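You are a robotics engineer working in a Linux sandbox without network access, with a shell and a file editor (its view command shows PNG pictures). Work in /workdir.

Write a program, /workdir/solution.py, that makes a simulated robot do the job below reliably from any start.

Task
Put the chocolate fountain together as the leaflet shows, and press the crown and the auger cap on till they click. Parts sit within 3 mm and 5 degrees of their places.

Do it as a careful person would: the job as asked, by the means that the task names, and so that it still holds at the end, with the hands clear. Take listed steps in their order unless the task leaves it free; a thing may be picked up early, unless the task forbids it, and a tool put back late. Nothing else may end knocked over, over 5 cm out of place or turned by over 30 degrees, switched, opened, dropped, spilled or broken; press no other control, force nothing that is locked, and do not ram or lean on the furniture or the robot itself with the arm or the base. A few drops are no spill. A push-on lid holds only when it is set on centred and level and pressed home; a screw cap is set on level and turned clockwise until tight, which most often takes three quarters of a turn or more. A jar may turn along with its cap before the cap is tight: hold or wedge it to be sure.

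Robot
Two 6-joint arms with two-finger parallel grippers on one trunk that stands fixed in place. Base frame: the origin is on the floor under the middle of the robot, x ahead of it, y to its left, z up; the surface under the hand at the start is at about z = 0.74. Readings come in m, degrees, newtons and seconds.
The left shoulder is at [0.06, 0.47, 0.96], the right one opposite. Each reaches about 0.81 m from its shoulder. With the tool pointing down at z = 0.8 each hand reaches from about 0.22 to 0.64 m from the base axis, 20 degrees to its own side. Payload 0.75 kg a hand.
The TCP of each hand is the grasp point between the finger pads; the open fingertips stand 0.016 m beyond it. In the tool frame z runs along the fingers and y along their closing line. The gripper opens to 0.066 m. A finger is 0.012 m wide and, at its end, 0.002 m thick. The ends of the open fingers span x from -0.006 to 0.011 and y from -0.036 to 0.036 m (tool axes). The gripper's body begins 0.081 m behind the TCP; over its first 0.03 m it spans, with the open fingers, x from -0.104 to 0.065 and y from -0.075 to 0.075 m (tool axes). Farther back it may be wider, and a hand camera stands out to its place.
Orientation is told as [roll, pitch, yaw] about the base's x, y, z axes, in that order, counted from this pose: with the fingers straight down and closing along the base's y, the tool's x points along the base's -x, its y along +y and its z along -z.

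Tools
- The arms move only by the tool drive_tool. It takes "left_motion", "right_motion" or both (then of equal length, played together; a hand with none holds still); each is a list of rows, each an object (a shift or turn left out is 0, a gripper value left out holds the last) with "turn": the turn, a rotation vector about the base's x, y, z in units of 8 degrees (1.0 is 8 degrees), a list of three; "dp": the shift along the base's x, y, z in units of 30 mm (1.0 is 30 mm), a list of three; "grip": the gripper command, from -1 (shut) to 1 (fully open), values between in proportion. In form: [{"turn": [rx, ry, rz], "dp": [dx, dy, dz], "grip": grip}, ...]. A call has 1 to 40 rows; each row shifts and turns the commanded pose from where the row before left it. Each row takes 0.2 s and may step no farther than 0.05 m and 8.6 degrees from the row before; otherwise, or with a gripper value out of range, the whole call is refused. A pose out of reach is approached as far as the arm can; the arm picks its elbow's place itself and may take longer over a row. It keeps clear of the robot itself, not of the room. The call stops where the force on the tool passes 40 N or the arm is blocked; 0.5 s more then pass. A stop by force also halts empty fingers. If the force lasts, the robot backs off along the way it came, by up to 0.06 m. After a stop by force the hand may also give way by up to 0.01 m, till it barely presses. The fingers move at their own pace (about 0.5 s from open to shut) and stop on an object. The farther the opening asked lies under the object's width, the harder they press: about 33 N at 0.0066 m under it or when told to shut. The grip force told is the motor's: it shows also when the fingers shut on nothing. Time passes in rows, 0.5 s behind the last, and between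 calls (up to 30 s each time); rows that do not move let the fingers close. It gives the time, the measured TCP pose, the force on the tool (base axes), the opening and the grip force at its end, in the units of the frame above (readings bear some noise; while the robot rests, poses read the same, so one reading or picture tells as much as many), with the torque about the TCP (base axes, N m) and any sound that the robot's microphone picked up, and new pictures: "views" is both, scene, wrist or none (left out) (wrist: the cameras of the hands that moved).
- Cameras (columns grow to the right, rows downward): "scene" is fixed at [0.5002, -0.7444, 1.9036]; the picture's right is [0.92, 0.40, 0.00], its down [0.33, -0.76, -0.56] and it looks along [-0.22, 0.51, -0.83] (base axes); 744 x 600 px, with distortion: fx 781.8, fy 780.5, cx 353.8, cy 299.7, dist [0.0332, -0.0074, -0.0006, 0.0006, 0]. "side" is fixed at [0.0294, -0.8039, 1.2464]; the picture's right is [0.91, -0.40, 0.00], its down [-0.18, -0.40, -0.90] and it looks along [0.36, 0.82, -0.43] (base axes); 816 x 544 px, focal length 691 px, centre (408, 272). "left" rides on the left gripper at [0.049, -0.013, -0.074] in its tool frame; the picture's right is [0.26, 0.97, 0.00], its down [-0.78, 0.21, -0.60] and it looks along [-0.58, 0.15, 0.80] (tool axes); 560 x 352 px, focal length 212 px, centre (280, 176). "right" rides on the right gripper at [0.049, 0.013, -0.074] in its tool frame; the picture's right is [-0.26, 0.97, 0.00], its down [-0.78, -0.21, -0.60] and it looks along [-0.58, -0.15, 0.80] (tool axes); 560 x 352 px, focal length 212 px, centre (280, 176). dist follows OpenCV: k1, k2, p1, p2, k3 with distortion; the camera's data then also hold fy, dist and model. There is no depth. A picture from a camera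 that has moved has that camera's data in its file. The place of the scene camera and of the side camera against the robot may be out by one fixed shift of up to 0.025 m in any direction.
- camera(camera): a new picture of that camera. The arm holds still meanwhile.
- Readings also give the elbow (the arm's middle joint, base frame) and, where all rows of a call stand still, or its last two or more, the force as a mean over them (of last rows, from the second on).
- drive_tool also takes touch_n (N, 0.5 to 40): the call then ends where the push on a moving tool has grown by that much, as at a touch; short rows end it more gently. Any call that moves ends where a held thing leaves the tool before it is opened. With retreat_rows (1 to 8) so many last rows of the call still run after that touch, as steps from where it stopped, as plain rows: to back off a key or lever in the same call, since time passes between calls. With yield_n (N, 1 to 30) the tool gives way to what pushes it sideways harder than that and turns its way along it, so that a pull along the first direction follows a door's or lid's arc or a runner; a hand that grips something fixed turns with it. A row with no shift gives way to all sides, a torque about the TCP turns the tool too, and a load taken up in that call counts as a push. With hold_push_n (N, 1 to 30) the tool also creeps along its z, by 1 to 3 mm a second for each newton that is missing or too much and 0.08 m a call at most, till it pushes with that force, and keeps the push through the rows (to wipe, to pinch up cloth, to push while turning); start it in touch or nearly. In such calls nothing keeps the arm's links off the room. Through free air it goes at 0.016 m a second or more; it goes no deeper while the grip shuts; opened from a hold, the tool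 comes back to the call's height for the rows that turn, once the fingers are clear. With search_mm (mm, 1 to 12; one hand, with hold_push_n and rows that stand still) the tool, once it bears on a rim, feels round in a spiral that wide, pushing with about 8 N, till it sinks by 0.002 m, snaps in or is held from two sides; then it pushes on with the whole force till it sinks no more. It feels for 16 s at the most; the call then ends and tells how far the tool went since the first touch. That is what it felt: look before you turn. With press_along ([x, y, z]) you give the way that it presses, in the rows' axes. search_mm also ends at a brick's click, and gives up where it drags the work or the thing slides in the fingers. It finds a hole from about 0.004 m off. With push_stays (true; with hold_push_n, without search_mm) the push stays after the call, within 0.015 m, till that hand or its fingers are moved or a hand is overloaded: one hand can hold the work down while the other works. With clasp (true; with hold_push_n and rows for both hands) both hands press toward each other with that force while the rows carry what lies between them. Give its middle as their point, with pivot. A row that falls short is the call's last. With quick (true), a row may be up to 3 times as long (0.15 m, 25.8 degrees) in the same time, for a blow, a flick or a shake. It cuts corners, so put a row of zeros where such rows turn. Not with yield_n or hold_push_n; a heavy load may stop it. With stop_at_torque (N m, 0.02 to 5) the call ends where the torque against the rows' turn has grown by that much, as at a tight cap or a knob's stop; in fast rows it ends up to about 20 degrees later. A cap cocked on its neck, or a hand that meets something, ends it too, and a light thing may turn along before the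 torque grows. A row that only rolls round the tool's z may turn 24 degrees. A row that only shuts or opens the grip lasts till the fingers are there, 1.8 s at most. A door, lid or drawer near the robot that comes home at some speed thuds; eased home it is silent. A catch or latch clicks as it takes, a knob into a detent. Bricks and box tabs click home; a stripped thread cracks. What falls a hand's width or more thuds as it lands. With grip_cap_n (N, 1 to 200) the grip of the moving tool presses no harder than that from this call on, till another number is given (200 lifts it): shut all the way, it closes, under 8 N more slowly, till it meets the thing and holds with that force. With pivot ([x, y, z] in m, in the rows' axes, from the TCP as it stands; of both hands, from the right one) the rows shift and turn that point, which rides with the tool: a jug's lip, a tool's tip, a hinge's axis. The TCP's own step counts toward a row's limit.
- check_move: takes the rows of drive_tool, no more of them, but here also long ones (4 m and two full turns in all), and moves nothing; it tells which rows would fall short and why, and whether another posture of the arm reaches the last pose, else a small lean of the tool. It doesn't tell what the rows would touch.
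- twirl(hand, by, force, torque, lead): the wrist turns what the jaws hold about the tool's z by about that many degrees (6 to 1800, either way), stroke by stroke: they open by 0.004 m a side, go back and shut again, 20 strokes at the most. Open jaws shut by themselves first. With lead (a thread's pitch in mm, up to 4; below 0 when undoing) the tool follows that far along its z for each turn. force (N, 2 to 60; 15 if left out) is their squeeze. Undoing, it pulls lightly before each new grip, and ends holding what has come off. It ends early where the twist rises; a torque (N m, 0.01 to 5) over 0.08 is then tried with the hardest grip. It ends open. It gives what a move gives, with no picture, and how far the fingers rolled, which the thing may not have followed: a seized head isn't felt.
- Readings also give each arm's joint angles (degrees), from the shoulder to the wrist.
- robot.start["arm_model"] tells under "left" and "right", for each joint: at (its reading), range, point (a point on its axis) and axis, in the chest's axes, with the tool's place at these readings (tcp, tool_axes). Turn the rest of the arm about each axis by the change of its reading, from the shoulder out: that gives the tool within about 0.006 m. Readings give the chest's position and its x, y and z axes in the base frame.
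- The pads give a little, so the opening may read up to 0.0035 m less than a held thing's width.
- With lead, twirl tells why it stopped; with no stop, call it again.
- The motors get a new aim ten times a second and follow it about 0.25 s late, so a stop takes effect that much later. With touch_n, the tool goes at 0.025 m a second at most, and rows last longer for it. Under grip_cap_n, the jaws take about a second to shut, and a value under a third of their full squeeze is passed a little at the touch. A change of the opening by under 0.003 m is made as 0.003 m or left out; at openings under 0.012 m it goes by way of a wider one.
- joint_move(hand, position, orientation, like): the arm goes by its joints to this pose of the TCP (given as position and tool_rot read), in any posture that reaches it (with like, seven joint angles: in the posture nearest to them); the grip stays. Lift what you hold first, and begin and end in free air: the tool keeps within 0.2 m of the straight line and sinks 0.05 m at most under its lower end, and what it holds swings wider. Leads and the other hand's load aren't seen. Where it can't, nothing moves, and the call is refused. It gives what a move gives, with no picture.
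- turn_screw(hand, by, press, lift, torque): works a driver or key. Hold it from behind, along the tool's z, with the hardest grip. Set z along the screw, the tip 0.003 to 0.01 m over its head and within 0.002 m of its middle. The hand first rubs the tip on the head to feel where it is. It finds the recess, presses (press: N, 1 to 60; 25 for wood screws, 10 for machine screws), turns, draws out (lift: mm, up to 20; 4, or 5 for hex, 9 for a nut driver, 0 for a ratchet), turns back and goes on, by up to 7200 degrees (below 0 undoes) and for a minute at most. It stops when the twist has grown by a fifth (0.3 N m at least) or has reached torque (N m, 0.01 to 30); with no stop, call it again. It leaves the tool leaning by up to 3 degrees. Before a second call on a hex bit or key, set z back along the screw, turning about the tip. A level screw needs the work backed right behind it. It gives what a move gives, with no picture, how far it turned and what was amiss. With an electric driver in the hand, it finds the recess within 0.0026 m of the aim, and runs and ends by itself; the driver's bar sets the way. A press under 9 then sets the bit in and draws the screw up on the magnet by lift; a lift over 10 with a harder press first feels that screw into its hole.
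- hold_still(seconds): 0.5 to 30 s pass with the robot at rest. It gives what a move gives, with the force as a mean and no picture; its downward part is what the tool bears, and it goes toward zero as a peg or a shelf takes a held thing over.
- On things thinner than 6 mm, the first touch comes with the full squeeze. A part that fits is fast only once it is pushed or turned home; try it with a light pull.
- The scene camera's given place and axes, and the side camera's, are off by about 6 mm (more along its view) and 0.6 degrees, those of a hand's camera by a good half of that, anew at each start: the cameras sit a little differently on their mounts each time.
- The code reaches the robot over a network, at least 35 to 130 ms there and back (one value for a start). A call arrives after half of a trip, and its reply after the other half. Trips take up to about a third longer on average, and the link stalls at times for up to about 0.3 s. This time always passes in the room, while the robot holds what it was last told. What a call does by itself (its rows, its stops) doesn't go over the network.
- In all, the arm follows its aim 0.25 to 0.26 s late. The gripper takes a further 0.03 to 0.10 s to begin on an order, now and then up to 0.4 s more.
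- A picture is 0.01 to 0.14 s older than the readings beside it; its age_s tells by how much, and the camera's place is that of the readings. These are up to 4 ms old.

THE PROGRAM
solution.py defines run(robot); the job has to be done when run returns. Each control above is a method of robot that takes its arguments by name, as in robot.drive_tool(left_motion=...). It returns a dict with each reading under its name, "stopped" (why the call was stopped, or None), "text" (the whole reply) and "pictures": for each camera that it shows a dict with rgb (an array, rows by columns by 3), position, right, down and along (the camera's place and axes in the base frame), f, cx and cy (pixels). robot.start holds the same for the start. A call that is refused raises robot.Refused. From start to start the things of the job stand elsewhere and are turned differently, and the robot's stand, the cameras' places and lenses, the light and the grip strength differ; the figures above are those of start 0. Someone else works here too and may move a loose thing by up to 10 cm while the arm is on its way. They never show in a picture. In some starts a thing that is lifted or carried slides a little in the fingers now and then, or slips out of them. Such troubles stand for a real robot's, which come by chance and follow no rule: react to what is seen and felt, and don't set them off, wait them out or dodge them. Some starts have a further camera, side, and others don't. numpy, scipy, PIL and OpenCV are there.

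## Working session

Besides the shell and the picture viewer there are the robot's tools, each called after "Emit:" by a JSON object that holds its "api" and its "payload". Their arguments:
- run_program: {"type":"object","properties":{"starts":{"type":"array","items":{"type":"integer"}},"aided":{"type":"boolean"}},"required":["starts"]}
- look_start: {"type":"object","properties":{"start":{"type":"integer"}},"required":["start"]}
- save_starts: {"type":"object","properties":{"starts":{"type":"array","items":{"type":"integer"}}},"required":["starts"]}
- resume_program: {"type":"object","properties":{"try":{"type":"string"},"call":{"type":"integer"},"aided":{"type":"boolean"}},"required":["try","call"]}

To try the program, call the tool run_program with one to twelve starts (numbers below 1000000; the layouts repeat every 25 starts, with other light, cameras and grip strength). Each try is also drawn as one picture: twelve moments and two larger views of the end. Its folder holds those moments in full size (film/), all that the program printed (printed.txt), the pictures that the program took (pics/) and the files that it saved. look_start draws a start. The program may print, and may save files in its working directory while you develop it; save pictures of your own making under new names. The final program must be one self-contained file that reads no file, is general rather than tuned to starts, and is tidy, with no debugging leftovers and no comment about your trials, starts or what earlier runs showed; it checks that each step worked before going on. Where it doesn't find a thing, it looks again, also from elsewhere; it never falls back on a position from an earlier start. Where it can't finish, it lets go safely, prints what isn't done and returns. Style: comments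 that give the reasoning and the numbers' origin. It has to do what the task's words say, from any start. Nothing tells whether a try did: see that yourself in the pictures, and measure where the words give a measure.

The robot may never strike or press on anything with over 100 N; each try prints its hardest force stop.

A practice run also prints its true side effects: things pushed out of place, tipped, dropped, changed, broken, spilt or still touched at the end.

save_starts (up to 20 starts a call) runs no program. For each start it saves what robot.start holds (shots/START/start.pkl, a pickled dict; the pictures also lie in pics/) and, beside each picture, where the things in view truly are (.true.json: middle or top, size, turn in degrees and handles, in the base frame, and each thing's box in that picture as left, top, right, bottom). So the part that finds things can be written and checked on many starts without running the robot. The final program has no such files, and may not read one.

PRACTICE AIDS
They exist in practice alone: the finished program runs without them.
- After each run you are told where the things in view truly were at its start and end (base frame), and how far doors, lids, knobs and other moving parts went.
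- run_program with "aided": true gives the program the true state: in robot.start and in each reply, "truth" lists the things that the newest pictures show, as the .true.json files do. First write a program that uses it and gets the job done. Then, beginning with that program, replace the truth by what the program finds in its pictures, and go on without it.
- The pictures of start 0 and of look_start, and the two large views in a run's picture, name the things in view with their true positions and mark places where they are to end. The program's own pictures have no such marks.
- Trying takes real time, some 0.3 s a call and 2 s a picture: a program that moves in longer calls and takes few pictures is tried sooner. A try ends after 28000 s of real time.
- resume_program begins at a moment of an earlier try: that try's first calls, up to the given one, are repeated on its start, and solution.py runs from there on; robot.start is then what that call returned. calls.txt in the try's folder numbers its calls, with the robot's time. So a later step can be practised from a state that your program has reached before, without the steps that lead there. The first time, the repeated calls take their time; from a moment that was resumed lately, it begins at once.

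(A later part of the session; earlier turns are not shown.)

Emit:
{"api": "run_program", "payload": {"starts": [423,400,404,405,409,413,419,420,424,406,417,418]}}

```text
start 423: the program ran to its end; ended at 869 s after 601 calls; force stops 0; side effects: none; picture: runs/037_start423/film.png
truly, at the start (base frame, m): fountain base middle [0.415, 0.029, 0.791], turned -87.0 degrees; auger bearing middle [0.54, 0.243, 0.744], turned 41.0 degrees; fountain auger middle [0.437, 0.161, 0.829], turned -121.0 degrees; fountain tower middle [0.498, 0.411, 0.824], turned -179.0 degrees; large tier middle [0.509, -0.16, 0.755], turned -93.0 degrees; tier spacer middle [0.512, 0.314, 0.746], turned -45.0 degrees; medium tier middle [0.357, -0.25, 0.755], turned -87.0 degrees; tier spacer middle [0.322, 0.172, 0.746], turned -2.0 degrees; small tier middle [0.381, 0.309, 0.755], turned 140.0 degrees; fountain crown middle [0.535, -0.28, 0.751], turned -82.0 degrees; auger cap middle [0.316, -0.151, 0.75], turned 97.0 degrees; leaflet middle [0.676, 0.265, 0.873], turned 90.0 degrees; leaflet middle [0.703, -0.185, 0.873], turned -85.0 degrees
truly, at the end (base frame, m): fountain base middle [0.415, 0.029, 0.791], turned -87.0 degrees; fountain auger middle [0.415, 0.03, 0.915], turned -149.0 degrees; fountain tower middle [0.415, 0.029, 0.89], turned 137.0 degrees; large tier middle [0.415, 0.03, 0.861], turned -73.0 degrees; tier spacer middle [0.415, 0.029, 0.924], turned -48.0 degrees; medium tier middle [0.416, 0.029, 0.903], turned -67.0 degrees; tier spacer middle [0.416, 0.029, 0.882], turned -6.0 degrees; small tier middle [0.415, 0.029, 0.945], turned 123.0 degrees; fountain crown middle [0.415, 0.029, 0.975], turned -19.0 degrees; auger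 cap middle [0.415, 0.03, 1.002], turned 112.0 degrees; carousel post middle [0.564, -0.451, 0.819], turned -90.0 degrees; carousel spindle middle [0.564, -0.52, 0.832], turned -90.0 degrees; carousel post middle [0.564, -0.589, 0.819], turned -90.0 degrees; carousel candle middle [0.616, -0.451, 0.778], turned -90.0 degrees; leaflet middle [0.386, -0.77, 0.873], turned 90.0 degrees
Step 1: the bearing is not where it was.
Step 8: the left arm was stopped (stopped (left hand): the held thing left the tool; the commanded pose is now the measured one).

start 400: the program ran to its end; ended at 708 s after 453 calls; force stops 0; side effects: none; picture: runs/037_start400/film.png
truly, at the start (base frame, m): fountain base middle [0.361, 0.01, 0.791], turned -85.0 degrees; auger bearing middle [0.425, 0.183, 0.744], turned -55.0 degrees; fountain auger middle [0.359, 0.187, 0.829], turned -58.0 degrees; fountain tower middle [0.26, 0.336, 0.824], turned -78.0 degrees; large tier middle [0.405, -0.159, 0.755], turned -95.0 degrees; tier spacer middle [0.275, 0.191, 0.746], turned -179.0 degrees; medium tier middle [0.299, -0.335, 0.755], turned 154.0 degrees; tier spacer middle [0.301, -0.122, 0.746], turned -16.0 degrees; small tier middle [0.367, 0.343, 0.755], turned -112.0 degrees; fountain crown middle [0.426, -0.359, 0.751], turned 56.0 degrees; auger cap middle [0.405, -0.273, 0.75], turned -161.0 degrees; leaflet middle [0.584, -0.21, 0.873], turned -90.0 degrees; leaflet middle [0.576, 0.215, 0.873], turned 90.0 degrees; carousel post middle [0.464, -0.501, 0.819], turned -90.0 degrees
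truly, at the end (base frame, m): fountain base middle [0.361, 0.01, 0.791], turned -85.0 degrees; fountain auger middle [0.361, 0.009, 0.915], turned -88.0 degrees; fountain tower middle [0.361, 0.009, 0.89], turned -144.0 degrees; large tier middle [0.361, 0.009, 0.861], turned -80.0 degrees; tier spacer middle [0.361, 0.008, 0.924], turned -137.0 degrees; medium tier middle [0.361, 0.009, 0.903], turned -177.0 degrees; tier spacer middle [0.361, 0.008, 0.882], turned -13.0 degrees; small tier middle [0.361, 0.008, 0.945], turned -146.0 degrees; fountain crown middle [0.361, 0.009, 0.975], turned 144.0 degrees; auger cap middle [0.361, 0.009, 1.002], turned -134.0 degrees; carousel post middle [0.464, -0.501, 0.819], turned -90.0 degrees; carousel spindle middle [0.464, -0.57, 0.832], turned -90.0 degrees; carousel post middle [0.464, -0.639, 0.819], turned -90.0 degrees; carousel candle middle [0.516, -0.501, 0.778], turned -90.0 degrees; carousel candle middle [0.516, -0.547, 0.778], turned -90.0 degrees; parts block middle [0.49, -0.57, 0.75], turned 90.0 degrees

start 404: the program ran to its end; ended at 785 s after 539 calls; force stops 0; side effects: none; picture: runs/037_start404/film.png
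truly, at the start (base frame, m): fountain base middle [0.444, 0.044, 0.791], turned -88.0 degrees; auger bearing middle [0.543, 0.274, 0.744], turned -146.0 degrees; fountain auger middle [0.47, 0.159, 0.829], turned -74.0 degrees; fountain tower middle [0.462, 0.357, 0.824], turned 4.0 degrees; large tier middle [0.453, -0.115, 0.755], turned -88.0 degrees; tier spacer middle [0.345, 0.222, 0.746], turned 69.0 degrees; medium tier middle [0.386, -0.254, 0.755], turned -56.0 degrees; tier spacer middle [0.543, -0.345, 0.746], turned -120.0 degrees; small tier middle [0.458, 0.266, 0.755], turned 105.0 degrees; fountain crown middle [0.515, -0.238, 0.751], turned 89.0 degrees; auger cap middle [0.319, -0.142, 0.75], turned -177.0 degrees
truly, at the end (base frame, m): fountain base middle [0.444, 0.044, 0.791], turned -88.0 degrees; fountain auger middle [0.445, 0.044, 0.915], turned -97.0 degrees; fountain tower middle [0.445, 0.043, 0.89], turned -32.0 degrees; large tier middle [0.444, 0.043, 0.861], turned -77.0 degrees; tier spacer middle [0.445, 0.043, 0.882], turned 62.0 degrees; medium tier middle [0.444, 0.043, 0.903], turned -36.0 degrees; tier spacer middle [0.445, 0.042, 0.924], turned -52.0 degrees; small tier middle [0.445, 0.042, 0.945], turned 84.0 degrees; fountain crown middle [0.445, 0.043, 0.975], turned 142.0 degrees; auger cap middle [0.445, 0.044, 1.002], turned -168.0 degrees; carousel post middle [0.564, -0.451, 0.819], turned -90.0 degrees; carousel spindle middle [0.564, -0.52, 0.832], turned -90.0 degrees; carousel post middle [0.564, -0.589, 0.819], turned -90.0 degrees
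Step 9: the crown is not where it was.

start 405: the program ran to its end; ended at 877 s after 547 calls; force stops 0; side effects: none; picture: runs/037_start405/film.png
truly, at the start (base frame, m): fountain base middle [0.379, -0.145, 0.791], turned -91.0 degrees; auger bearing middle [0.413, 0.025, 0.744], turned -139.0 degrees; fountain auger middle [0.323, -0.026, 0.829], turned -96.0 degrees; fountain tower middle [0.425, 0.179, 0.824], turned -175.0 degrees; large tier middle [0.386, -0.339, 0.755], turned -96.0 degrees; tier spacer middle [0.312, 0.239, 0.746], turned -29.0 degrees; medium tier middle [0.28, -0.516, 0.755], turned -7.0 degrees; tier spacer middle [0.242, -0.406, 0.746], turned -168.0 degrees; small tier middle [0.307, 0.127, 0.755], turned 154.0 degrees; fountain crown middle [0.433, -0.497, 0.751], turned -8.0 degrees; auger cap middle [0.234, -0.018, 0.75], turned 173.0 degrees; leaflet middle [0.576, 0.065, 0.873], turned 90.0 degrees; leaflet middle [0.588, -0.376, 0.873], turned -89.0 degrees; carousel post middle [0.464, -0.651, 0.819], turned -90.0 degrees
truly, at the end (base frame, m): fountain base middle [0.379, -0.145, 0.791], turned -91.0 degrees; auger bearing middle [0.38, -0.145, 0.822], turned -86.0 degrees; fountain auger middle [0.38, -0.145, 0.915], turned -88.0 degrees; fountain tower middle [0.379, -0.145, 0.89], turned 164.0 degrees; large tier middle [0.379, -0.145, 0.861], turned -70.0 degrees; tier spacer middle [0.378, -0.145, 0.924], turned -20.0 degrees; medium tier middle [0.379, -0.144, 0.903], turned 40.0 degrees; tier spacer middle [0.379, -0.144, 0.882], turned 115.0 degrees; small tier middle [0.379, -0.145, 0.945], turned 133.0 degrees; fountain crown middle [0.379, -0.145, 0.975], turned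 44.0 degrees; auger cap middle [0.38, -0.145, 1.002], turned 68.0 degrees; leaflet middle [0.588, -0.376, 0.873], turned -89.0 degrees; carousel post middle [0.464, -0.651, 0.819], turned -90.0 degrees; carousel spindle middle [0.464, -0.72, 0.832], turned -90.0 degrees; carousel candle middle [0.516, -0.651, 0.778], turned -90.0 degrees
Step 6: the medium tier is not where it was.

start 409: the program ran to its end; ended at 690 s after 447 calls; force stops 0; side effects: none; picture: runs/037_start409/film.png
truly, at the start (base frame, m): fountain base middle [0.385, -0.1, 0.791], turned -90.0 degrees; auger bearing middle [0.252, 0.028, 0.744], turned -106.0 degrees; fountain auger middle [0.344, 0.073, 0.829], turned -112.0 degrees; fountain tower middle [0.29, 0.208, 0.824], turned -98.0 degrees; large tier middle [0.394, -0.28, 0.755], turned -98.0 degrees; tier spacer middle [0.367, 0.155, 0.746], turned 85.0 degrees; medium tier middle [0.317, -0.451, 0.755], turned 177.0 degrees; tier spacer middle [0.251, -0.287, 0.746], turned -132.0 degrees; small tier middle [0.324, 0.301, 0.755], turned -19.0 degrees; fountain crown middle [0.419, -0.389, 0.751], turned 176.0 degrees; auger cap middle [0.259, -0.119, 0.75], turned 25.0 degrees; leaflet middle [0.59, -0.33, 0.873], turned -89.0 degrees; leaflet middle [0.576, 0.115, 0.873], turned 90.0 degrees; carousel post middle [0.464, -0.601, 0.819], turned -90.0 degrees; carousel candle middle [0.516, -0.601, 0.778], turned -90.0 degrees; carousel spindle middle [0.464, -0.67, 0.832], turned -90.0 degrees
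truly, at the end (base frame, m): fountain base middle [0.385, -0.1, 0.791], turned -90.0 degrees; auger bearing middle [0.385, -0.099, 0.822], turned 127.0 degrees; fountain auger middle [0.385, -0.1, 0.915], turned -127.0 degrees; fountain tower middle [0.386, -0.1, 0.89], turned -106.0 degrees; large tier middle [0.386, -0.099, 0.861], turned -80.0 degrees; tier spacer middle [0.385, -0.1, 0.882], turned 71.0 degrees; medium tier middle [0.386, -0.099, 0.903], turned -139.0 degrees; tier spacer middle [0.386, -0.099, 0.924], turned 174.0 degrees; small tier middle [0.386, -0.1, 0.945], turned -3.0 degrees; fountain crown middle [0.386, -0.1, 0.975], turned -147.0 degrees; auger cap middle [0.385, -0.1, 1.002], turned 106.0 degrees; carousel post middle [0.464, -0.601, 0.819], turned -90.0 degrees; leaflet middle [0.59, -0.33, 0.873], turned -89.0 degrees; carousel spindle middle [0.464, -0.67, 0.832], turned -90.0 degrees; carousel candle middle [0.516, -0.601, 0.778], turned -90.0 degrees

start 413: the program ran to its end; ended at 810 s after 511 calls; force stops 0; side effects: none; picture: runs/037_start413/film.png
truly, at the start (base frame, m): fountain base middle [0.383, -0.016, 0.791], turned -89.0 degrees; auger bearing middle [0.23, 0.118, 0.744], turned -135.0 degrees; fountain auger middle [0.399, 0.118, 0.829], turned -88.0 degrees; fountain tower middle [0.405, 0.2, 0.824], turned 122.0 degrees; large tier middle [0.429, -0.189, 0.755], turned -92.0 degrees; tier spacer middle [0.231, 0.004, 0.746], turned -165.0 degrees; medium tier middle [0.273, -0.182, 0.755], turned -170.0 degrees; tier spacer middle [0.228, -0.377, 0.746], turned 101.0 degrees; small tier middle [0.398, 0.328, 0.755], turned 43.0 degrees; fountain crown middle [0.372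, -0.359, 0.751], turned 147.0 degrees; auger cap middle [0.249, -0.101, 0.75], turned -62.0 degrees; leaflet middle [0.603, -0.244, 0.873], turned -88.0 degrees; carousel post middle [0.464, -0.501, 0.819], turned -90.0 degrees; leaflet middle [0.576, 0.215, 0.873], turned 90.0 degrees; carousel candle middle [0.516, -0.501, 0.778], turned -90.0 degrees; carousel spindle middle [0.464, -0.57, 0.832], turned -90.0 degrees
truly, at the end (base frame, m): fountain base middle [0.383, -0.016, 0.791], turned -89.0 degrees; auger bearing middle [0.383, -0.016, 0.822], turned -53.0 degrees; fountain auger middle [0.383, -0.016, 0.915], turned -141.0 degrees; fountain tower middle [0.383, -0.015, 0.89], turned 106.0 degrees; large tier middle [0.382, -0.016, 0.861], turned -80.0 degrees; tier spacer middle [0.383, -0.016, 0.924], turned 22.0 degrees; medium tier middle [0.383, -0.015, 0.903], turned 154.0 degrees; tier spacer middle [0.383, -0.016, 0.882], turned 8.0 degrees; small tier middle [0.382, -0.016, 0.945], turned 12.0 degrees; fountain crown middle [0.383, -0.015, 0.975], turned -177.0 degrees; auger cap middle [0.383, -0.016, 1.002], turned -108.0 degrees; carousel post middle [0.464, -0.501, 0.819], turned -90.0 degrees; carousel spindle middle [0.464, -0.57, 0.832], turned -90.0 degrees; carousel candle middle [0.516, -0.501, 0.778], turned -90.0 degrees; carousel post middle [0.464, -0.639, 0.819], turned -90.0 degrees; carousel candle middle [0.516, -0.547, 0.778], turned -90.0 degrees
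Step 4: the right arm was stopped (stopped in row 4 (right hand): the held thing left the tool; the commanded pose is now the measured one).

start 419: the program ran to its end; ended at 916 s after 609 calls; force stops 0; side effects: none; picture: runs/037_start419/film.png
truly, at the start (base frame, m): fountain base middle [0.36, -0.028, 0.791], turned -91.0 degrees; auger bearing middle [0.428, 0.197, 0.744], turned 93.0 degrees; fountain auger middle [0.399, 0.108, 0.829], turned -66.0 degrees; fountain tower middle [0.367, 0.242, 0.824], turned -172.0 degrees; large tier middle [0.419, -0.196, 0.755], turned -90.0 degrees; tier spacer middle [0.302, 0.11, 0.746], turned -77.0 degrees; medium tier middle [0.276, -0.298, 0.755], turned -3.0 degrees; tier spacer middle [0.317, -0.192, 0.746], turned -165.0 degrees; small tier middle [0.374, 0.357, 0.755], turned 25.0 degrees; fountain crown middle [0.437, -0.371, 0.751], turned -20.0 degrees; auger cap middle [0.239, -0.413, 0.75], turned 86.0 degrees; carousel post middle [0.464, -0.501, 0.819], turned -90.0 degrees; leaflet middle [0.597, -0.239, 0.873], turned -91.0 degrees; leaflet middle [0.576, 0.215, 0.873], turned 90.0 degrees; carousel candle middle [0.516, -0.501, 0.778], turned -90.0 degrees; carousel spindle middle [0.464, -0.57, 0.832], turned -90.0 degrees
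truly, at the end (base frame, m): fountain base middle [0.36, -0.028, 0.791], turned -91.0 degrees; fountain auger middle [0.36, -0.028, 0.915], turned -99.0 degrees; fountain tower middle [0.359, -0.028, 0.89], turned 132.0 degrees; large tier middle [0.359, -0.028, 0.861], turned -76.0 degrees; tier spacer middle [0.359, -0.028, 0.882], turned -91.0 degrees; medium tier middle [0.359, -0.028, 0.903], turned -48.0 degrees; tier spacer middle [0.36, -0.028, 0.924], turned -148.0 degrees; small tier middle [0.36, -0.028, 0.945], turned -23.0 degrees; fountain crown middle [0.359, -0.028, 0.975], turned 175.0 degrees; auger cap middle [0.36, -0.028, 1.002], turned 7.0 degrees; carousel post middle [0.464, -0.501, 0.819], turned -90.0 degrees; carousel spindle middle [0.464, -0.57, 0.832], turned -90.0 degrees; carousel candle middle [0.516, -0.501, 0.778], turned -90.0 degrees; carousel post middle [0.464, -0.639, 0.819], turned -90.0 degrees; carousel candle middle [0.516, -0.547, 0.778], turned -90.0 degrees; parts block middle [0.49, -0.57, 0.75], turned 90.0 degrees
Step 9: the right arm was stopped (stopped in row 28 (right hand): the held thing left the tool; the commanded pose is now the measured one).
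Step 9: the fingers didn't close well on the crown.

start 420: the program ran to its end; ended at 793 s after 490 calls; force stops 0; side effects: none; picture: runs/037_start420/film.png
truly, at the start (base frame, m): fountain base middle [0.385, 0.0, 0.791], turned -90.0 degrees; auger bearing middle [0.222, 0.058, 0.744], turned 60.0 degrees; fountain auger middle [0.366, 0.158, 0.829], turned -69.0 degrees; fountain tower middle [0.298, 0.33, 0.824], turned 36.0 degrees; large tier middle [0.412, -0.173, 0.755], turned -96.0 degrees; tier spacer middle [0.41, 0.323, 0.746], turned 91.0 degrees; medium tier middle [0.277, -0.322, 0.755], turned -105.0 degrees; tier spacer middle [0.291, -0.203, 0.746], turned -93.0 degrees; small tier middle [0.298, 0.24, 0.755], turned -90.0 degrees; fountain crown middle [0.43, -0.315, 0.751], turned -159.0 degrees; auger cap middle [0.243, -0.043, 0.75], turned -62.0 degrees; leaflet middle [0.607, -0.242, 0.873], turned -85.0 degrees; leaflet middle [0.576, 0.215, 0.873], turned 90.0 degrees
truly, at the end (base frame, m): fountain base middle [0.385, 0.0, 0.791], turned -90.0 degrees; auger bearing middle [0.385, 0.0, 0.822], turned -47.0 degrees; fountain auger middle [0.384, 0.0, 0.915], turned -84.0 degrees; fountain tower middle [0.385, 0.0, 0.89], turned -35.0 degrees; large tier middle [0.385, 0.0, 0.861], turned -81.0 degrees; tier spacer middle [0.385, 0.0, 0.882], turned 58.0 degrees; medium tier middle [0.385, 0.0, 0.903], turned -143.0 degrees; tier spacer middle [0.385, 0.0, 0.924], turned -130.0 degrees; small tier middle [0.385, 0.0, 0.945], turned -100.0 degrees; fountain crown middle [0.385, 0.0, 0.975], turned -133.0 degrees; auger cap middle [0.384, 0.0, 1.002], turned -115.0 degrees; carousel post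 middle [0.464, -0.501, 0.819], turned -90.0 degrees; carousel spindle middle [0.464, -0.57, 0.832], turned -90.0 degrees; carousel candle middle [0.516, -0.501, 0.778], turned -90.0 degrees; carousel post middle [0.464, -0.639, 0.819], turned -90.0 degrees; carousel candle middle [0.516, -0.547, 0.778], turned -90.0 degrees
Step 9: the crown is not where it was.

start 424: the program ran to its end; ended at 661 s after 415 calls; force stops 0; side effects: none; picture: runs/037_start424/film.png
truly, at the start (base frame, m): fountain base middle [0.385, -0.05, 0.791], turned -90.0 degrees; auger bearing middle [0.315, 0.091, 0.744], turned 144.0 degrees; fountain auger middle [0.442, 0.097, 0.829], turned -74.0 degrees; fountain tower middle [0.244, 0.248, 0.824], turned 35.0 degrees; large tier middle [0.415, -0.241, 0.755], turned -94.0 degrees; tier spacer middle [0.362, 0.241, 0.746], turned -90.0 degrees; medium tier middle [0.278, -0.392, 0.755], turned 88.0 degrees; tier spacer middle [0.308, -0.231, 0.746], turned 106.0 degrees; small tier middle [0.348, 0.328, 0.755], turned 34.0 degrees; fountain crown middle [0.404, -0.437, 0.751], turned -90.0 degrees; auger cap middle [0.277, 0.038, 0.75], turned -145.0 degrees; leaflet middle [0.576, 0.165, 0.873], turned 90.0 degrees; leaflet middle [0.591, -0.267, 0.873], turned -89.0 degrees
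truly, at the end (base frame, m): fountain base middle [0.385, -0.05, 0.791], turned -90.0 degrees; auger bearing middle [0.385, -0.051, 0.822], turned 106.0 degrees; fountain auger middle [0.385, -0.05, 0.915], turned -111.0 degrees; fountain tower middle [0.386, -0.05, 0.89], turned 76.0 degrees; large tier middle [0.386, -0.049, 0.861], turned -67.0 degrees; tier spacer middle [0.385, -0.05, 0.924], turned -161.0 degrees; medium tier middle [0.385, -0.05, 0.903], turned 47.0 degrees; tier spacer middle [0.386, -0.05, 0.882], turned 114.0 degrees; small tier middle [0.386, -0.05, 0.945], turned 2.0 degrees; fountain crown middle [0.386, -0.05, 0.975], turned -43.0 degrees; auger cap middle [0.385, -0.05, 1.002], turned -110.0 degrees; carousel post middle [0.464, -0.551, 0.819], turned -90.0 degrees; carousel spindle middle [0.464, -0.62, 0.832], turned -90.0 degrees; carousel candle middle [0.516, -0.551, 0.778], turned -90.0 degrees; carousel post middle [0.464, -0.689, 0.819], turned -90.0 degrees; carousel candle middle [0.516, -0.597, 0.778], turned -90.0 degrees

start 406: the program ran to its end; ended at 686 s after 456 calls; force stops 0; side effects: none; picture: runs/037_start406/film.png
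truly, at the start (base frame, m): fountain base middle [0.383, -0.043, 0.791], turned -90.0 degrees; auger bearing middle [0.22, -0.059, 0.744], turned -132.0 degrees; fountain auger middle [0.404, 0.125, 0.829], turned -128.0 degrees; fountain tower middle [0.414, 0.268, 0.824], turned 62.0 degrees; large tier middle [0.427, -0.198, 0.755], turned -88.0 degrees; tier spacer middle [0.342, 0.145, 0.746], turned -100.0 degrees; medium tier middle [0.286, -0.241, 0.755], turned -73.0 degrees; tier spacer middle [0.306, -0.464, 0.746], turned 64.0 degrees; small tier middle [0.327, 0.3, 0.755], turned -6.0 degrees; fountain crown middle [0.441, -0.433, 0.751], turned -131.0 degrees; auger cap middle [0.275, -0.071, 0.75], turned 9.0 degrees; leaflet middle [0.576, 0.165, 0.873], turned 90.0 degrees; leaflet middle [0.613, -0.289, 0.873], turned -90.0 degrees; carousel post middle [0.464, -0.551, 0.819], turned -90.0 degrees; carousel candle middle [0.516, -0.551, 0.778], turned -90.0 degrees
truly, at the end (base frame, m): fountain base middle [0.383, -0.043, 0.791], turned -90.0 degrees; auger bearing middle [0.384, -0.043, 0.822], turned 108.0 degrees; fountain auger middle [0.383, -0.044, 0.915], turned -127.0 degrees; fountain tower middle [0.384, -0.043, 0.89], turned 33.0 degrees; large tier middle [0.383, -0.043, 0.861], turned -72.0 degrees; tier spacer middle [0.384, -0.043, 0.882], turned -109.0 degrees; medium tier middle [0.384, -0.043, 0.903], turned -111.0 degrees; tier spacer middle [0.384, -0.043, 0.924], turned 115.0 degrees; small tier middle [0.384, -0.043, 0.945], turned -30.0 degrees; fountain crown middle [0.384, -0.043, 0.975], turned -89.0 degrees; auger cap middle [0.383, -0.044, 1.002], turned -1.0 degrees; carousel post middle [0.464, -0.551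, 0.819], turned -90.0 degrees; carousel spindle middle [0.464, -0.62, 0.832], turned -90.0 degrees; carousel candle middle [0.516, -0.551, 0.778], turned -90.0 degrees; carousel candle middle [0.516, -0.597, 0.778], turned -90.0 degrees; carousel post middle [0.464, -0.689, 0.819], turned -90.0 degrees

start 417: the program ran to its end; ended at 666 s after 421 calls; force stops 0; side effects: none; picture: runs/037_start417/film.png
truly, at the start (base frame, m): fountain base middle [0.362, 0.064, 0.791], turned -101.0 degrees; auger bearing middle [0.299, -0.078, 0.744], turned -160.0 degrees; fountain auger middle [0.365, 0.234, 0.829], turned -79.0 degrees; fountain tower middle [0.416, 0.383, 0.824], turned 72.0 degrees; large tier middle [0.397, -0.161, 0.755], turned -87.0 degrees; tier spacer middle [0.258, 0.246, 0.746], turned 8.0 degrees; medium tier middle [0.276, -0.332, 0.755], turned -169.0 degrees; tier spacer middle [0.253, -0.203, 0.746], turned -55.0 degrees; small tier middle [0.283, 0.322, 0.755], turned 179.0 degrees; fountain crown middle [0.393, -0.327, 0.751], turned -87.0 degrees; auger cap middle [0.428, -0.067, 0.75], turned 167.0 degrees; leaflet middle [0.602, -0.181, 0.873], turned -88.0 degrees; leaflet middle [0.576, 0.265, 0.873], turned 90.0 degrees; carousel post middle [0.464, -0.451, 0.819], turned -90.0 degrees
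truly, at the end (base frame, m): fountain base middle [0.362, 0.064, 0.791], turned -101.0 degrees; auger bearing middle [0.362, 0.064, 0.822], turned 174.0 degrees; fountain auger middle [0.362, 0.063, 0.915], turned -92.0 degrees; fountain tower middle [0.363, 0.064, 0.89], turned -11.0 degrees; large tier middle [0.363, 0.064, 0.861], turned -70.0 degrees; medium tier middle [0.363, 0.064, 0.903], turned 160.0 degrees; tier spacer middle [0.363, 0.064, 0.924], turned -92.0 degrees; small tier middle [0.363, 0.063, 0.945], turned -142.0 degrees; fountain crown middle [0.363, 0.064, 0.975], turned -47.0 degrees; auger cap middle [0.362, 0.063, 1.002], turned -166.0 degrees; carousel post middle [0.464, -0.451, 0.819], turned -90.0 degrees; carousel spindle middle [0.464, -0.52, 0.832], turned -90.0 degrees; carousel post middle [0.464, -0.589, 0.819], turned -90.0 degrees; carousel candle middle [0.516, -0.451, 0.778], turned -90.0 degrees; carousel candle middle [0.516, -0.497, 0.778], turned -90.0 degrees; parts block middle [0.49, -0.52, 0.75], turned 90.0 degrees

start 418: the program ran to its end; ended at 775 s after 541 calls; force stops 0; side effects: none; picture: runs/037_start418/film.png
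truly, at the start (base frame, m): fountain base middle [0.485, -0.05, 0.791], turned -90.0 degrees; auger bearing middle [0.403, 0.081, 0.744], turned -173.0 degrees; fountain auger middle [0.489, 0.083, 0.829], turned -120.0 degrees; fountain tower middle [0.483, 0.338, 0.824], turned -62.0 degrees; large tier middle [0.51, -0.23, 0.755], turned -111.0 degrees; tier spacer middle [0.517, 0.221, 0.746], turned -107.0 degrees; medium tier middle [0.374, -0.278, 0.755], turned -91.0 degrees; tier spacer middle [0.424, -0.438, 0.746], turned 115.0 degrees; small tier middle [0.425, 0.191, 0.755], turned 0.0 degrees; fountain crown middle [0.508, -0.466, 0.751], turned -156.0 degrees; auger cap middle [0.312, -0.071, 0.75], turned 108.0 degrees; leaflet middle [0.711, -0.294, 0.873], turned -88.0 degrees; leaflet middle [0.676, 0.165, 0.873], turned 90.0 degrees; carousel post middle [0.564, -0.551, 0.819], turned -90.0 degrees
truly, at the end (base frame, m): fountain base middle [0.485, -0.05, 0.791], turned -90.0 degrees; auger bearing middle [0.486, -0.05, 0.822], turned 154.0 degrees; fountain auger middle [0.485, -0.05, 0.915], turned -125.0 degrees; fountain tower middle [0.485, -0.05, 0.89], turned -97.0 degrees; large tier middle [0.485, -0.049, 0.861], turned -96.0 degrees; tier spacer middle [0.485, -0.05, 0.924], turned -93.0 degrees; medium tier middle [0.486, -0.05, 0.903], turned -78.0 degrees; tier spacer middle [0.485, -0.049, 0.882], turned 154.0 degrees; small tier middle [0.484, -0.05, 0.945], turned -14.0 degrees; fountain crown middle [0.485, -0.05, 0.975], turned -110.0 degrees; auger cap middle [0.485, -0.05, 1.002], turned 95.0 degrees; carousel post middle [0.564, -0.551, 0.819], turned -90.0 degrees; carousel spindle middle [0.564, -0.62, 0.832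], turned -90.0 degrees
Step 7: the spacer is not where it was.
```

```bash
cd /workdir && md5sum solution.py cand_037.py && wc -l solution.py && ls runs | tail -20 && python -c "import ast;ast.parse(open('solution.py').read());print('ok')"
```

```text
59bb2c28de89868444cbb6a6d38883d8  solution.py
59bb2c28de89868444cbb6a6d38883d8  cand_037.py
2055 solution.py
036_start308
036_start310
036_start311
036_start312
036_start314
036_start316
036_start321
036_start322
037_start400
037_start404
037_start405
037_start406
037_start409
037_start413
037_start417
037_start418
037_start419
037_start420
037_start423
037_start424
ok
```

```bash
cd /workdir && sed -n 1,200p solution.py
```

```text
"""Put a chocolate fountain together with two soft, loosely calibrated arms.

The bores have a millimetre of play or less, while the hands are several
millimetres and degrees from where they are read.  So everything is measured
with the hands' cameras: the parts' outlines are fitted to the pictures, and
the same fits keep the joints' offsets up to date.

1. Both hands look over the table for the base and the loose parts.
2. For each step of the leaflet the roomiest grasp is planned; a part that is
   in the way is moved first.  The part is looked at again just before the
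   fingers close, and once more in the hand.
3. One hand threads the part onto its guide and lowers it to its seat while
   the other one watches from the side.  Both check that it sits there.
4. The crown and the cap are pressed until the microphone hears them click.

A step that fails raises Trouble.  The hands are then cleared, the table is
looked over again, and the step begins anew; a long part that has fallen over
is taken as it lies and set upright.

Lengths are in metres and angles in radians unless a comment says otherwise.
"""

from collections import namedtuple
from contextlib import suppress
from itertools import filterfalse, product

import cv2
import numpy as np
from scipy.linalg import block_diag
from scipy.spatial import ConvexHull, cKDTree
from scipy.spatial.transform import Rotation

MM = 1e-3
DEG = np.pi / 180
UP = np.array([0.0, 0.0, 1.0])


def unit(v):
    return v / np.linalg.norm(v, axis=-1, keepdims=True)


def rot(vector):
    """Rotation matrix of a rotation vector."""
    return cv2.Rodrigues(np.asarray(vector, float))[0]


def rotvec(matrix):
    return Rotation.from_matrix(matrix).as_rotvec()


def rot_x(a):
    return rot([a, 0, 0])


def rot_y(a):
    return rot([0, a, 0])


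def rot_z(a):
    return rot([0, 0, a])


# ---------------------------------------------------------------------------
# Fitting shapes to pictures
# ---------------------------------------------------------------------------

class Frame:
    """A pose relative to a parent frame (or the world) that a fit may move.

    `spread` says how far: six standard deviations (shift, then turn, in the
    parent's axes) or their covariance.  Without it the frame stays as it is.
    """

    def __init__(self, R=None, t=(0, 0, 0), parent=None, spread=None, shape=None):
        self.R = np.eye(3) if R is None else np.array(R, float)
        self.t = np.array(t, float)
        self.parent, self.shape = parent, shape
        self.expect(spread)

    def expect(self, spread):
        """Take the present pose as the expected one."""
        self.R0, self.t0, self.cov = self.R.copy(), self.t.copy(), None
        if spread is not None:
            spread = np.asarray(spread, float)
            self.cov = np.diag(spread ** 2) if spread.ndim == 1 else spread

    def offset(self):
        return np.r_[self.t - self.t0, rotvec(self.R @ self.R0.T)]

    def world(self):
        if self.parent is None:
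            return self.R, self.t
        R, t = self.parent.world()
        return R @ self.R, R @ self.t + t

    def chain(self):
        return [self] + (self.parent.chain() if self.parent else [])


class Turned:
    """A solid of revolution about z.

    The profile lists (radius, height) in mm, up the outside and down the
    inside.  A third entry of 0 marks a corner that shows no line of its own.
    """

    SPIN = 1e-4   # how far a fit may turn it about its axis, which doesn't show

    def __init__(self, profile):
        self.rz = np.array([p[:2] for p in profile], float) * MM
        self.sharp = np.array([len(p) < 3 for p in profile])
        self.side = np.diff(self.rz, axis=0)
        self.normal = unit(np.c_[self.side[:, 1], -self.side[:, 0]])
        self.radius, self.height = self.rz.max(axis=0)
        self.middle, self.bound = self.height / 2 * UP, np.hypot(self.radius, self.height / 2)

    def edges(self, eye, step):
        """Points, about a step apart, and tangents of the rims and outlines that face the eye."""
        rho, bearing = np.hypot(eye[0], eye[1]), np.arctan2(eye[1], eye[0])
        r, z = self.rz.T
        last = len(self.side) - 1
        count = np.where(r > 0, np.clip(2 * np.pi * r / step, 12, 140), 0).astype(int)
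        corner = np.repeat(np.arange(len(r)), count)
        phi = np.concatenate([np.arange(n) * 2 * np.pi / max(n, 1) for n in count])
        to_eye = np.c_[rho * np.cos(phi) - r[corner], eye[2] - z[corner]]
        before = (self.normal[np.clip(corner - 1, 0, last)] * to_eye).sum(1) > 0
        after = (self.normal[np.clip(corner, 0, last)] * to_eye).sum(1) > 0
        keep = (before != after) | (self.sharp[corner] & before)
        rims = keep.sum()
        where, phi = [corner[keep].astype(float)], [phi[keep]]   # each point's place along the profile, and round it
        for i, (n_r, n_z) in enumerate(self.normal):
            if n_r > 0.05:
                grazing = (r[i] - n_z / n_r * (eye[2] - z[i])) / max(rho, 1e-6)
                if abs(grazing) < 1:
                    n = int(np.clip(np.linalg.norm(self.side[i]) / step, 1, 40))
                    where.append(np.tile(i + (np.arange(n) + 0.5) / n, 2))
                    phi.append(np.repeat([np.arccos(grazing), -np.arccos(grazing)], n))
        where, phi = np.concatenate(where), np.concatenate(phi) + bearing
        index = np.arange(len(r))
        c, s, radius = np.cos(phi), np.sin(phi), np.interp(where, index, r)
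        points = np.c_[radius * c, radius * s, np.interp(where, index, z)]
        side = self.side[np.minimum(where.astype(int), last)]
        tangents = unit(np.c_[side[:, 0] * c, side[:, 0] * s, side[:, 1]])
        tangents[:rims] = np.c_[-s, c, 0 * c][:rims]
        return points, tangents

    def hides(self, eye, points, margin=1.5 * MM):
        """Whether the way from the eye to each point meets the surface: a quadratic for each cone of the profile."""
        ray = points - eye
        end = (1 - margin / np.linalg.norm(ray, axis=1))[:, None]
        n_r, n_z = self.normal.T
        k0 = (self.normal * self.rz[:-1]).sum(1) - n_z * eye[2]
        k1 = -n_z * ray[:, 2:]
        flat_a, flat_b = (ray[:, :2] ** 2).sum(1)[:, None], (ray[:, :2] @ eye[:2])[:, None]
        flat_c = eye[:2] @ eye[:2]
        a = n_r ** 2 * flat_a - k1 ** 2
        b = n_r ** 2 * flat_b - k0 * k1
        disc = b * b - a * (n_r ** 2 * flat_c - k0 ** 2)
        disc = np.where(abs(n_r) < 1e-9, 0, disc)
        root = np.sqrt(np.maximum(disc, 0))
        a = np.where(abs(a) < 1e-18, 1e-18, a)
        hit = np.zeros(len(points), bool)
        for s in ((-b - root) / a, (-b + root) / a):
            d_r = np.sqrt(np.maximum(flat_c + s * (2 * flat_b + s * flat_a), 0)) - self.rz[:-1, 0]
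            d_z = eye[2] + s * ray[:, 2:] - self.rz[:-1, 1]
            along = (d_r * self.side[:, 0] + d_z * self.side[:, 1]) / (self.side ** 2).sum(1)
            on_cone = abs(d_r * n_r + d_z * n_z) < 1e-5
            hit |= ((disc >= 0) & (s > 0) & (s < end) & (along >= 0) & (along <= 1) & on_cone).any(1)
        return hit


class Screw(Turned):
    """A turned core with a thin right-handed flight round it: its radius, first and last height, pitch (mm)."""

    SPIN, THICKNESS = 0.5, 1.6 * MM

    def __init__(self, profile, radius, low, high, pitch):
        super().__init__(profile)
        self.radius, self.low, self.high, self.pitch = np.multiply([radius, low, high, pitch], MM)

    def edges(self, eye, step):
        points, tangents = super().edges(eye, step)
        turns = (self.high - self.low) / self.pitch
        share = np.linspace(0, turns, int(turns * np.clip(2 * np.pi * self.radius / step, 10, 40)))
        c, s, z = np.cos(2 * np.pi * share), np.sin(2 * np.pi * share), self.low + self.pitch * share
        # Of the rim's two edges the one that stands out against what lies behind is taken.
        rim = np.c_[self.radius * c, self.radius * s, z]
        outward = np.sign(((eye - rim)[:, :2] * rim[:, :2]).sum(1))
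        rim[:, 2] -= outward * np.sign(eye[2] - z) * self.THICKNESS / 2
        along = unit(np.c_[-s, c, 0 * z + self.pitch / (2 * np.pi * self.radius)])
        return np.vstack([points, rim]), np.vstack([tangents, along])

    def hides(self, eye, points, margin=1.5 * MM):
        """The flight hides a point if the way there gets from one of its turns into the next."""
        ray = points - eye
        a, b = (ray[:, :2] ** 2).sum(1) + 1e-12, ray[:, :2] @ eye[:2]
        root = np.sqrt(np.maximum(b * b - a * (eye[:2] @ eye[:2] - self.radius ** 2), 0))
        end = 1 - 2 * margin / np.linalg.norm(ray, axis=1)
        enter, leave = np.clip((-b - root) / a, 0, end), np.clip((-b + root) / a, 0, end)
        way = eye + np.linspace(enter, leave, 5)[..., None] * ray
```

```bash
cd /workdir && ls runs/037_start419 runs/037_start419/film | head -40; cat runs/037_start419/printed.txt | head -40
```

```text
runs/037_start419:
calls.txt
film
film.png
pics
printed.txt
solution.py

runs/037_start419/film:
00_0s.png
01_23s.png
02_87s.png
03_119s.png
04_149s.png
05_212s.png
06_265s.png
07_367s.png
08_453s.png
09_570s.png
10_827s.png
11_916s.png
Step 9: the right arm was stopped (stopped in row 28 (right hand): the held thing left the tool; the commanded pose is now the measured one).
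Step 9: the fingers didn't close well on the crown.
```

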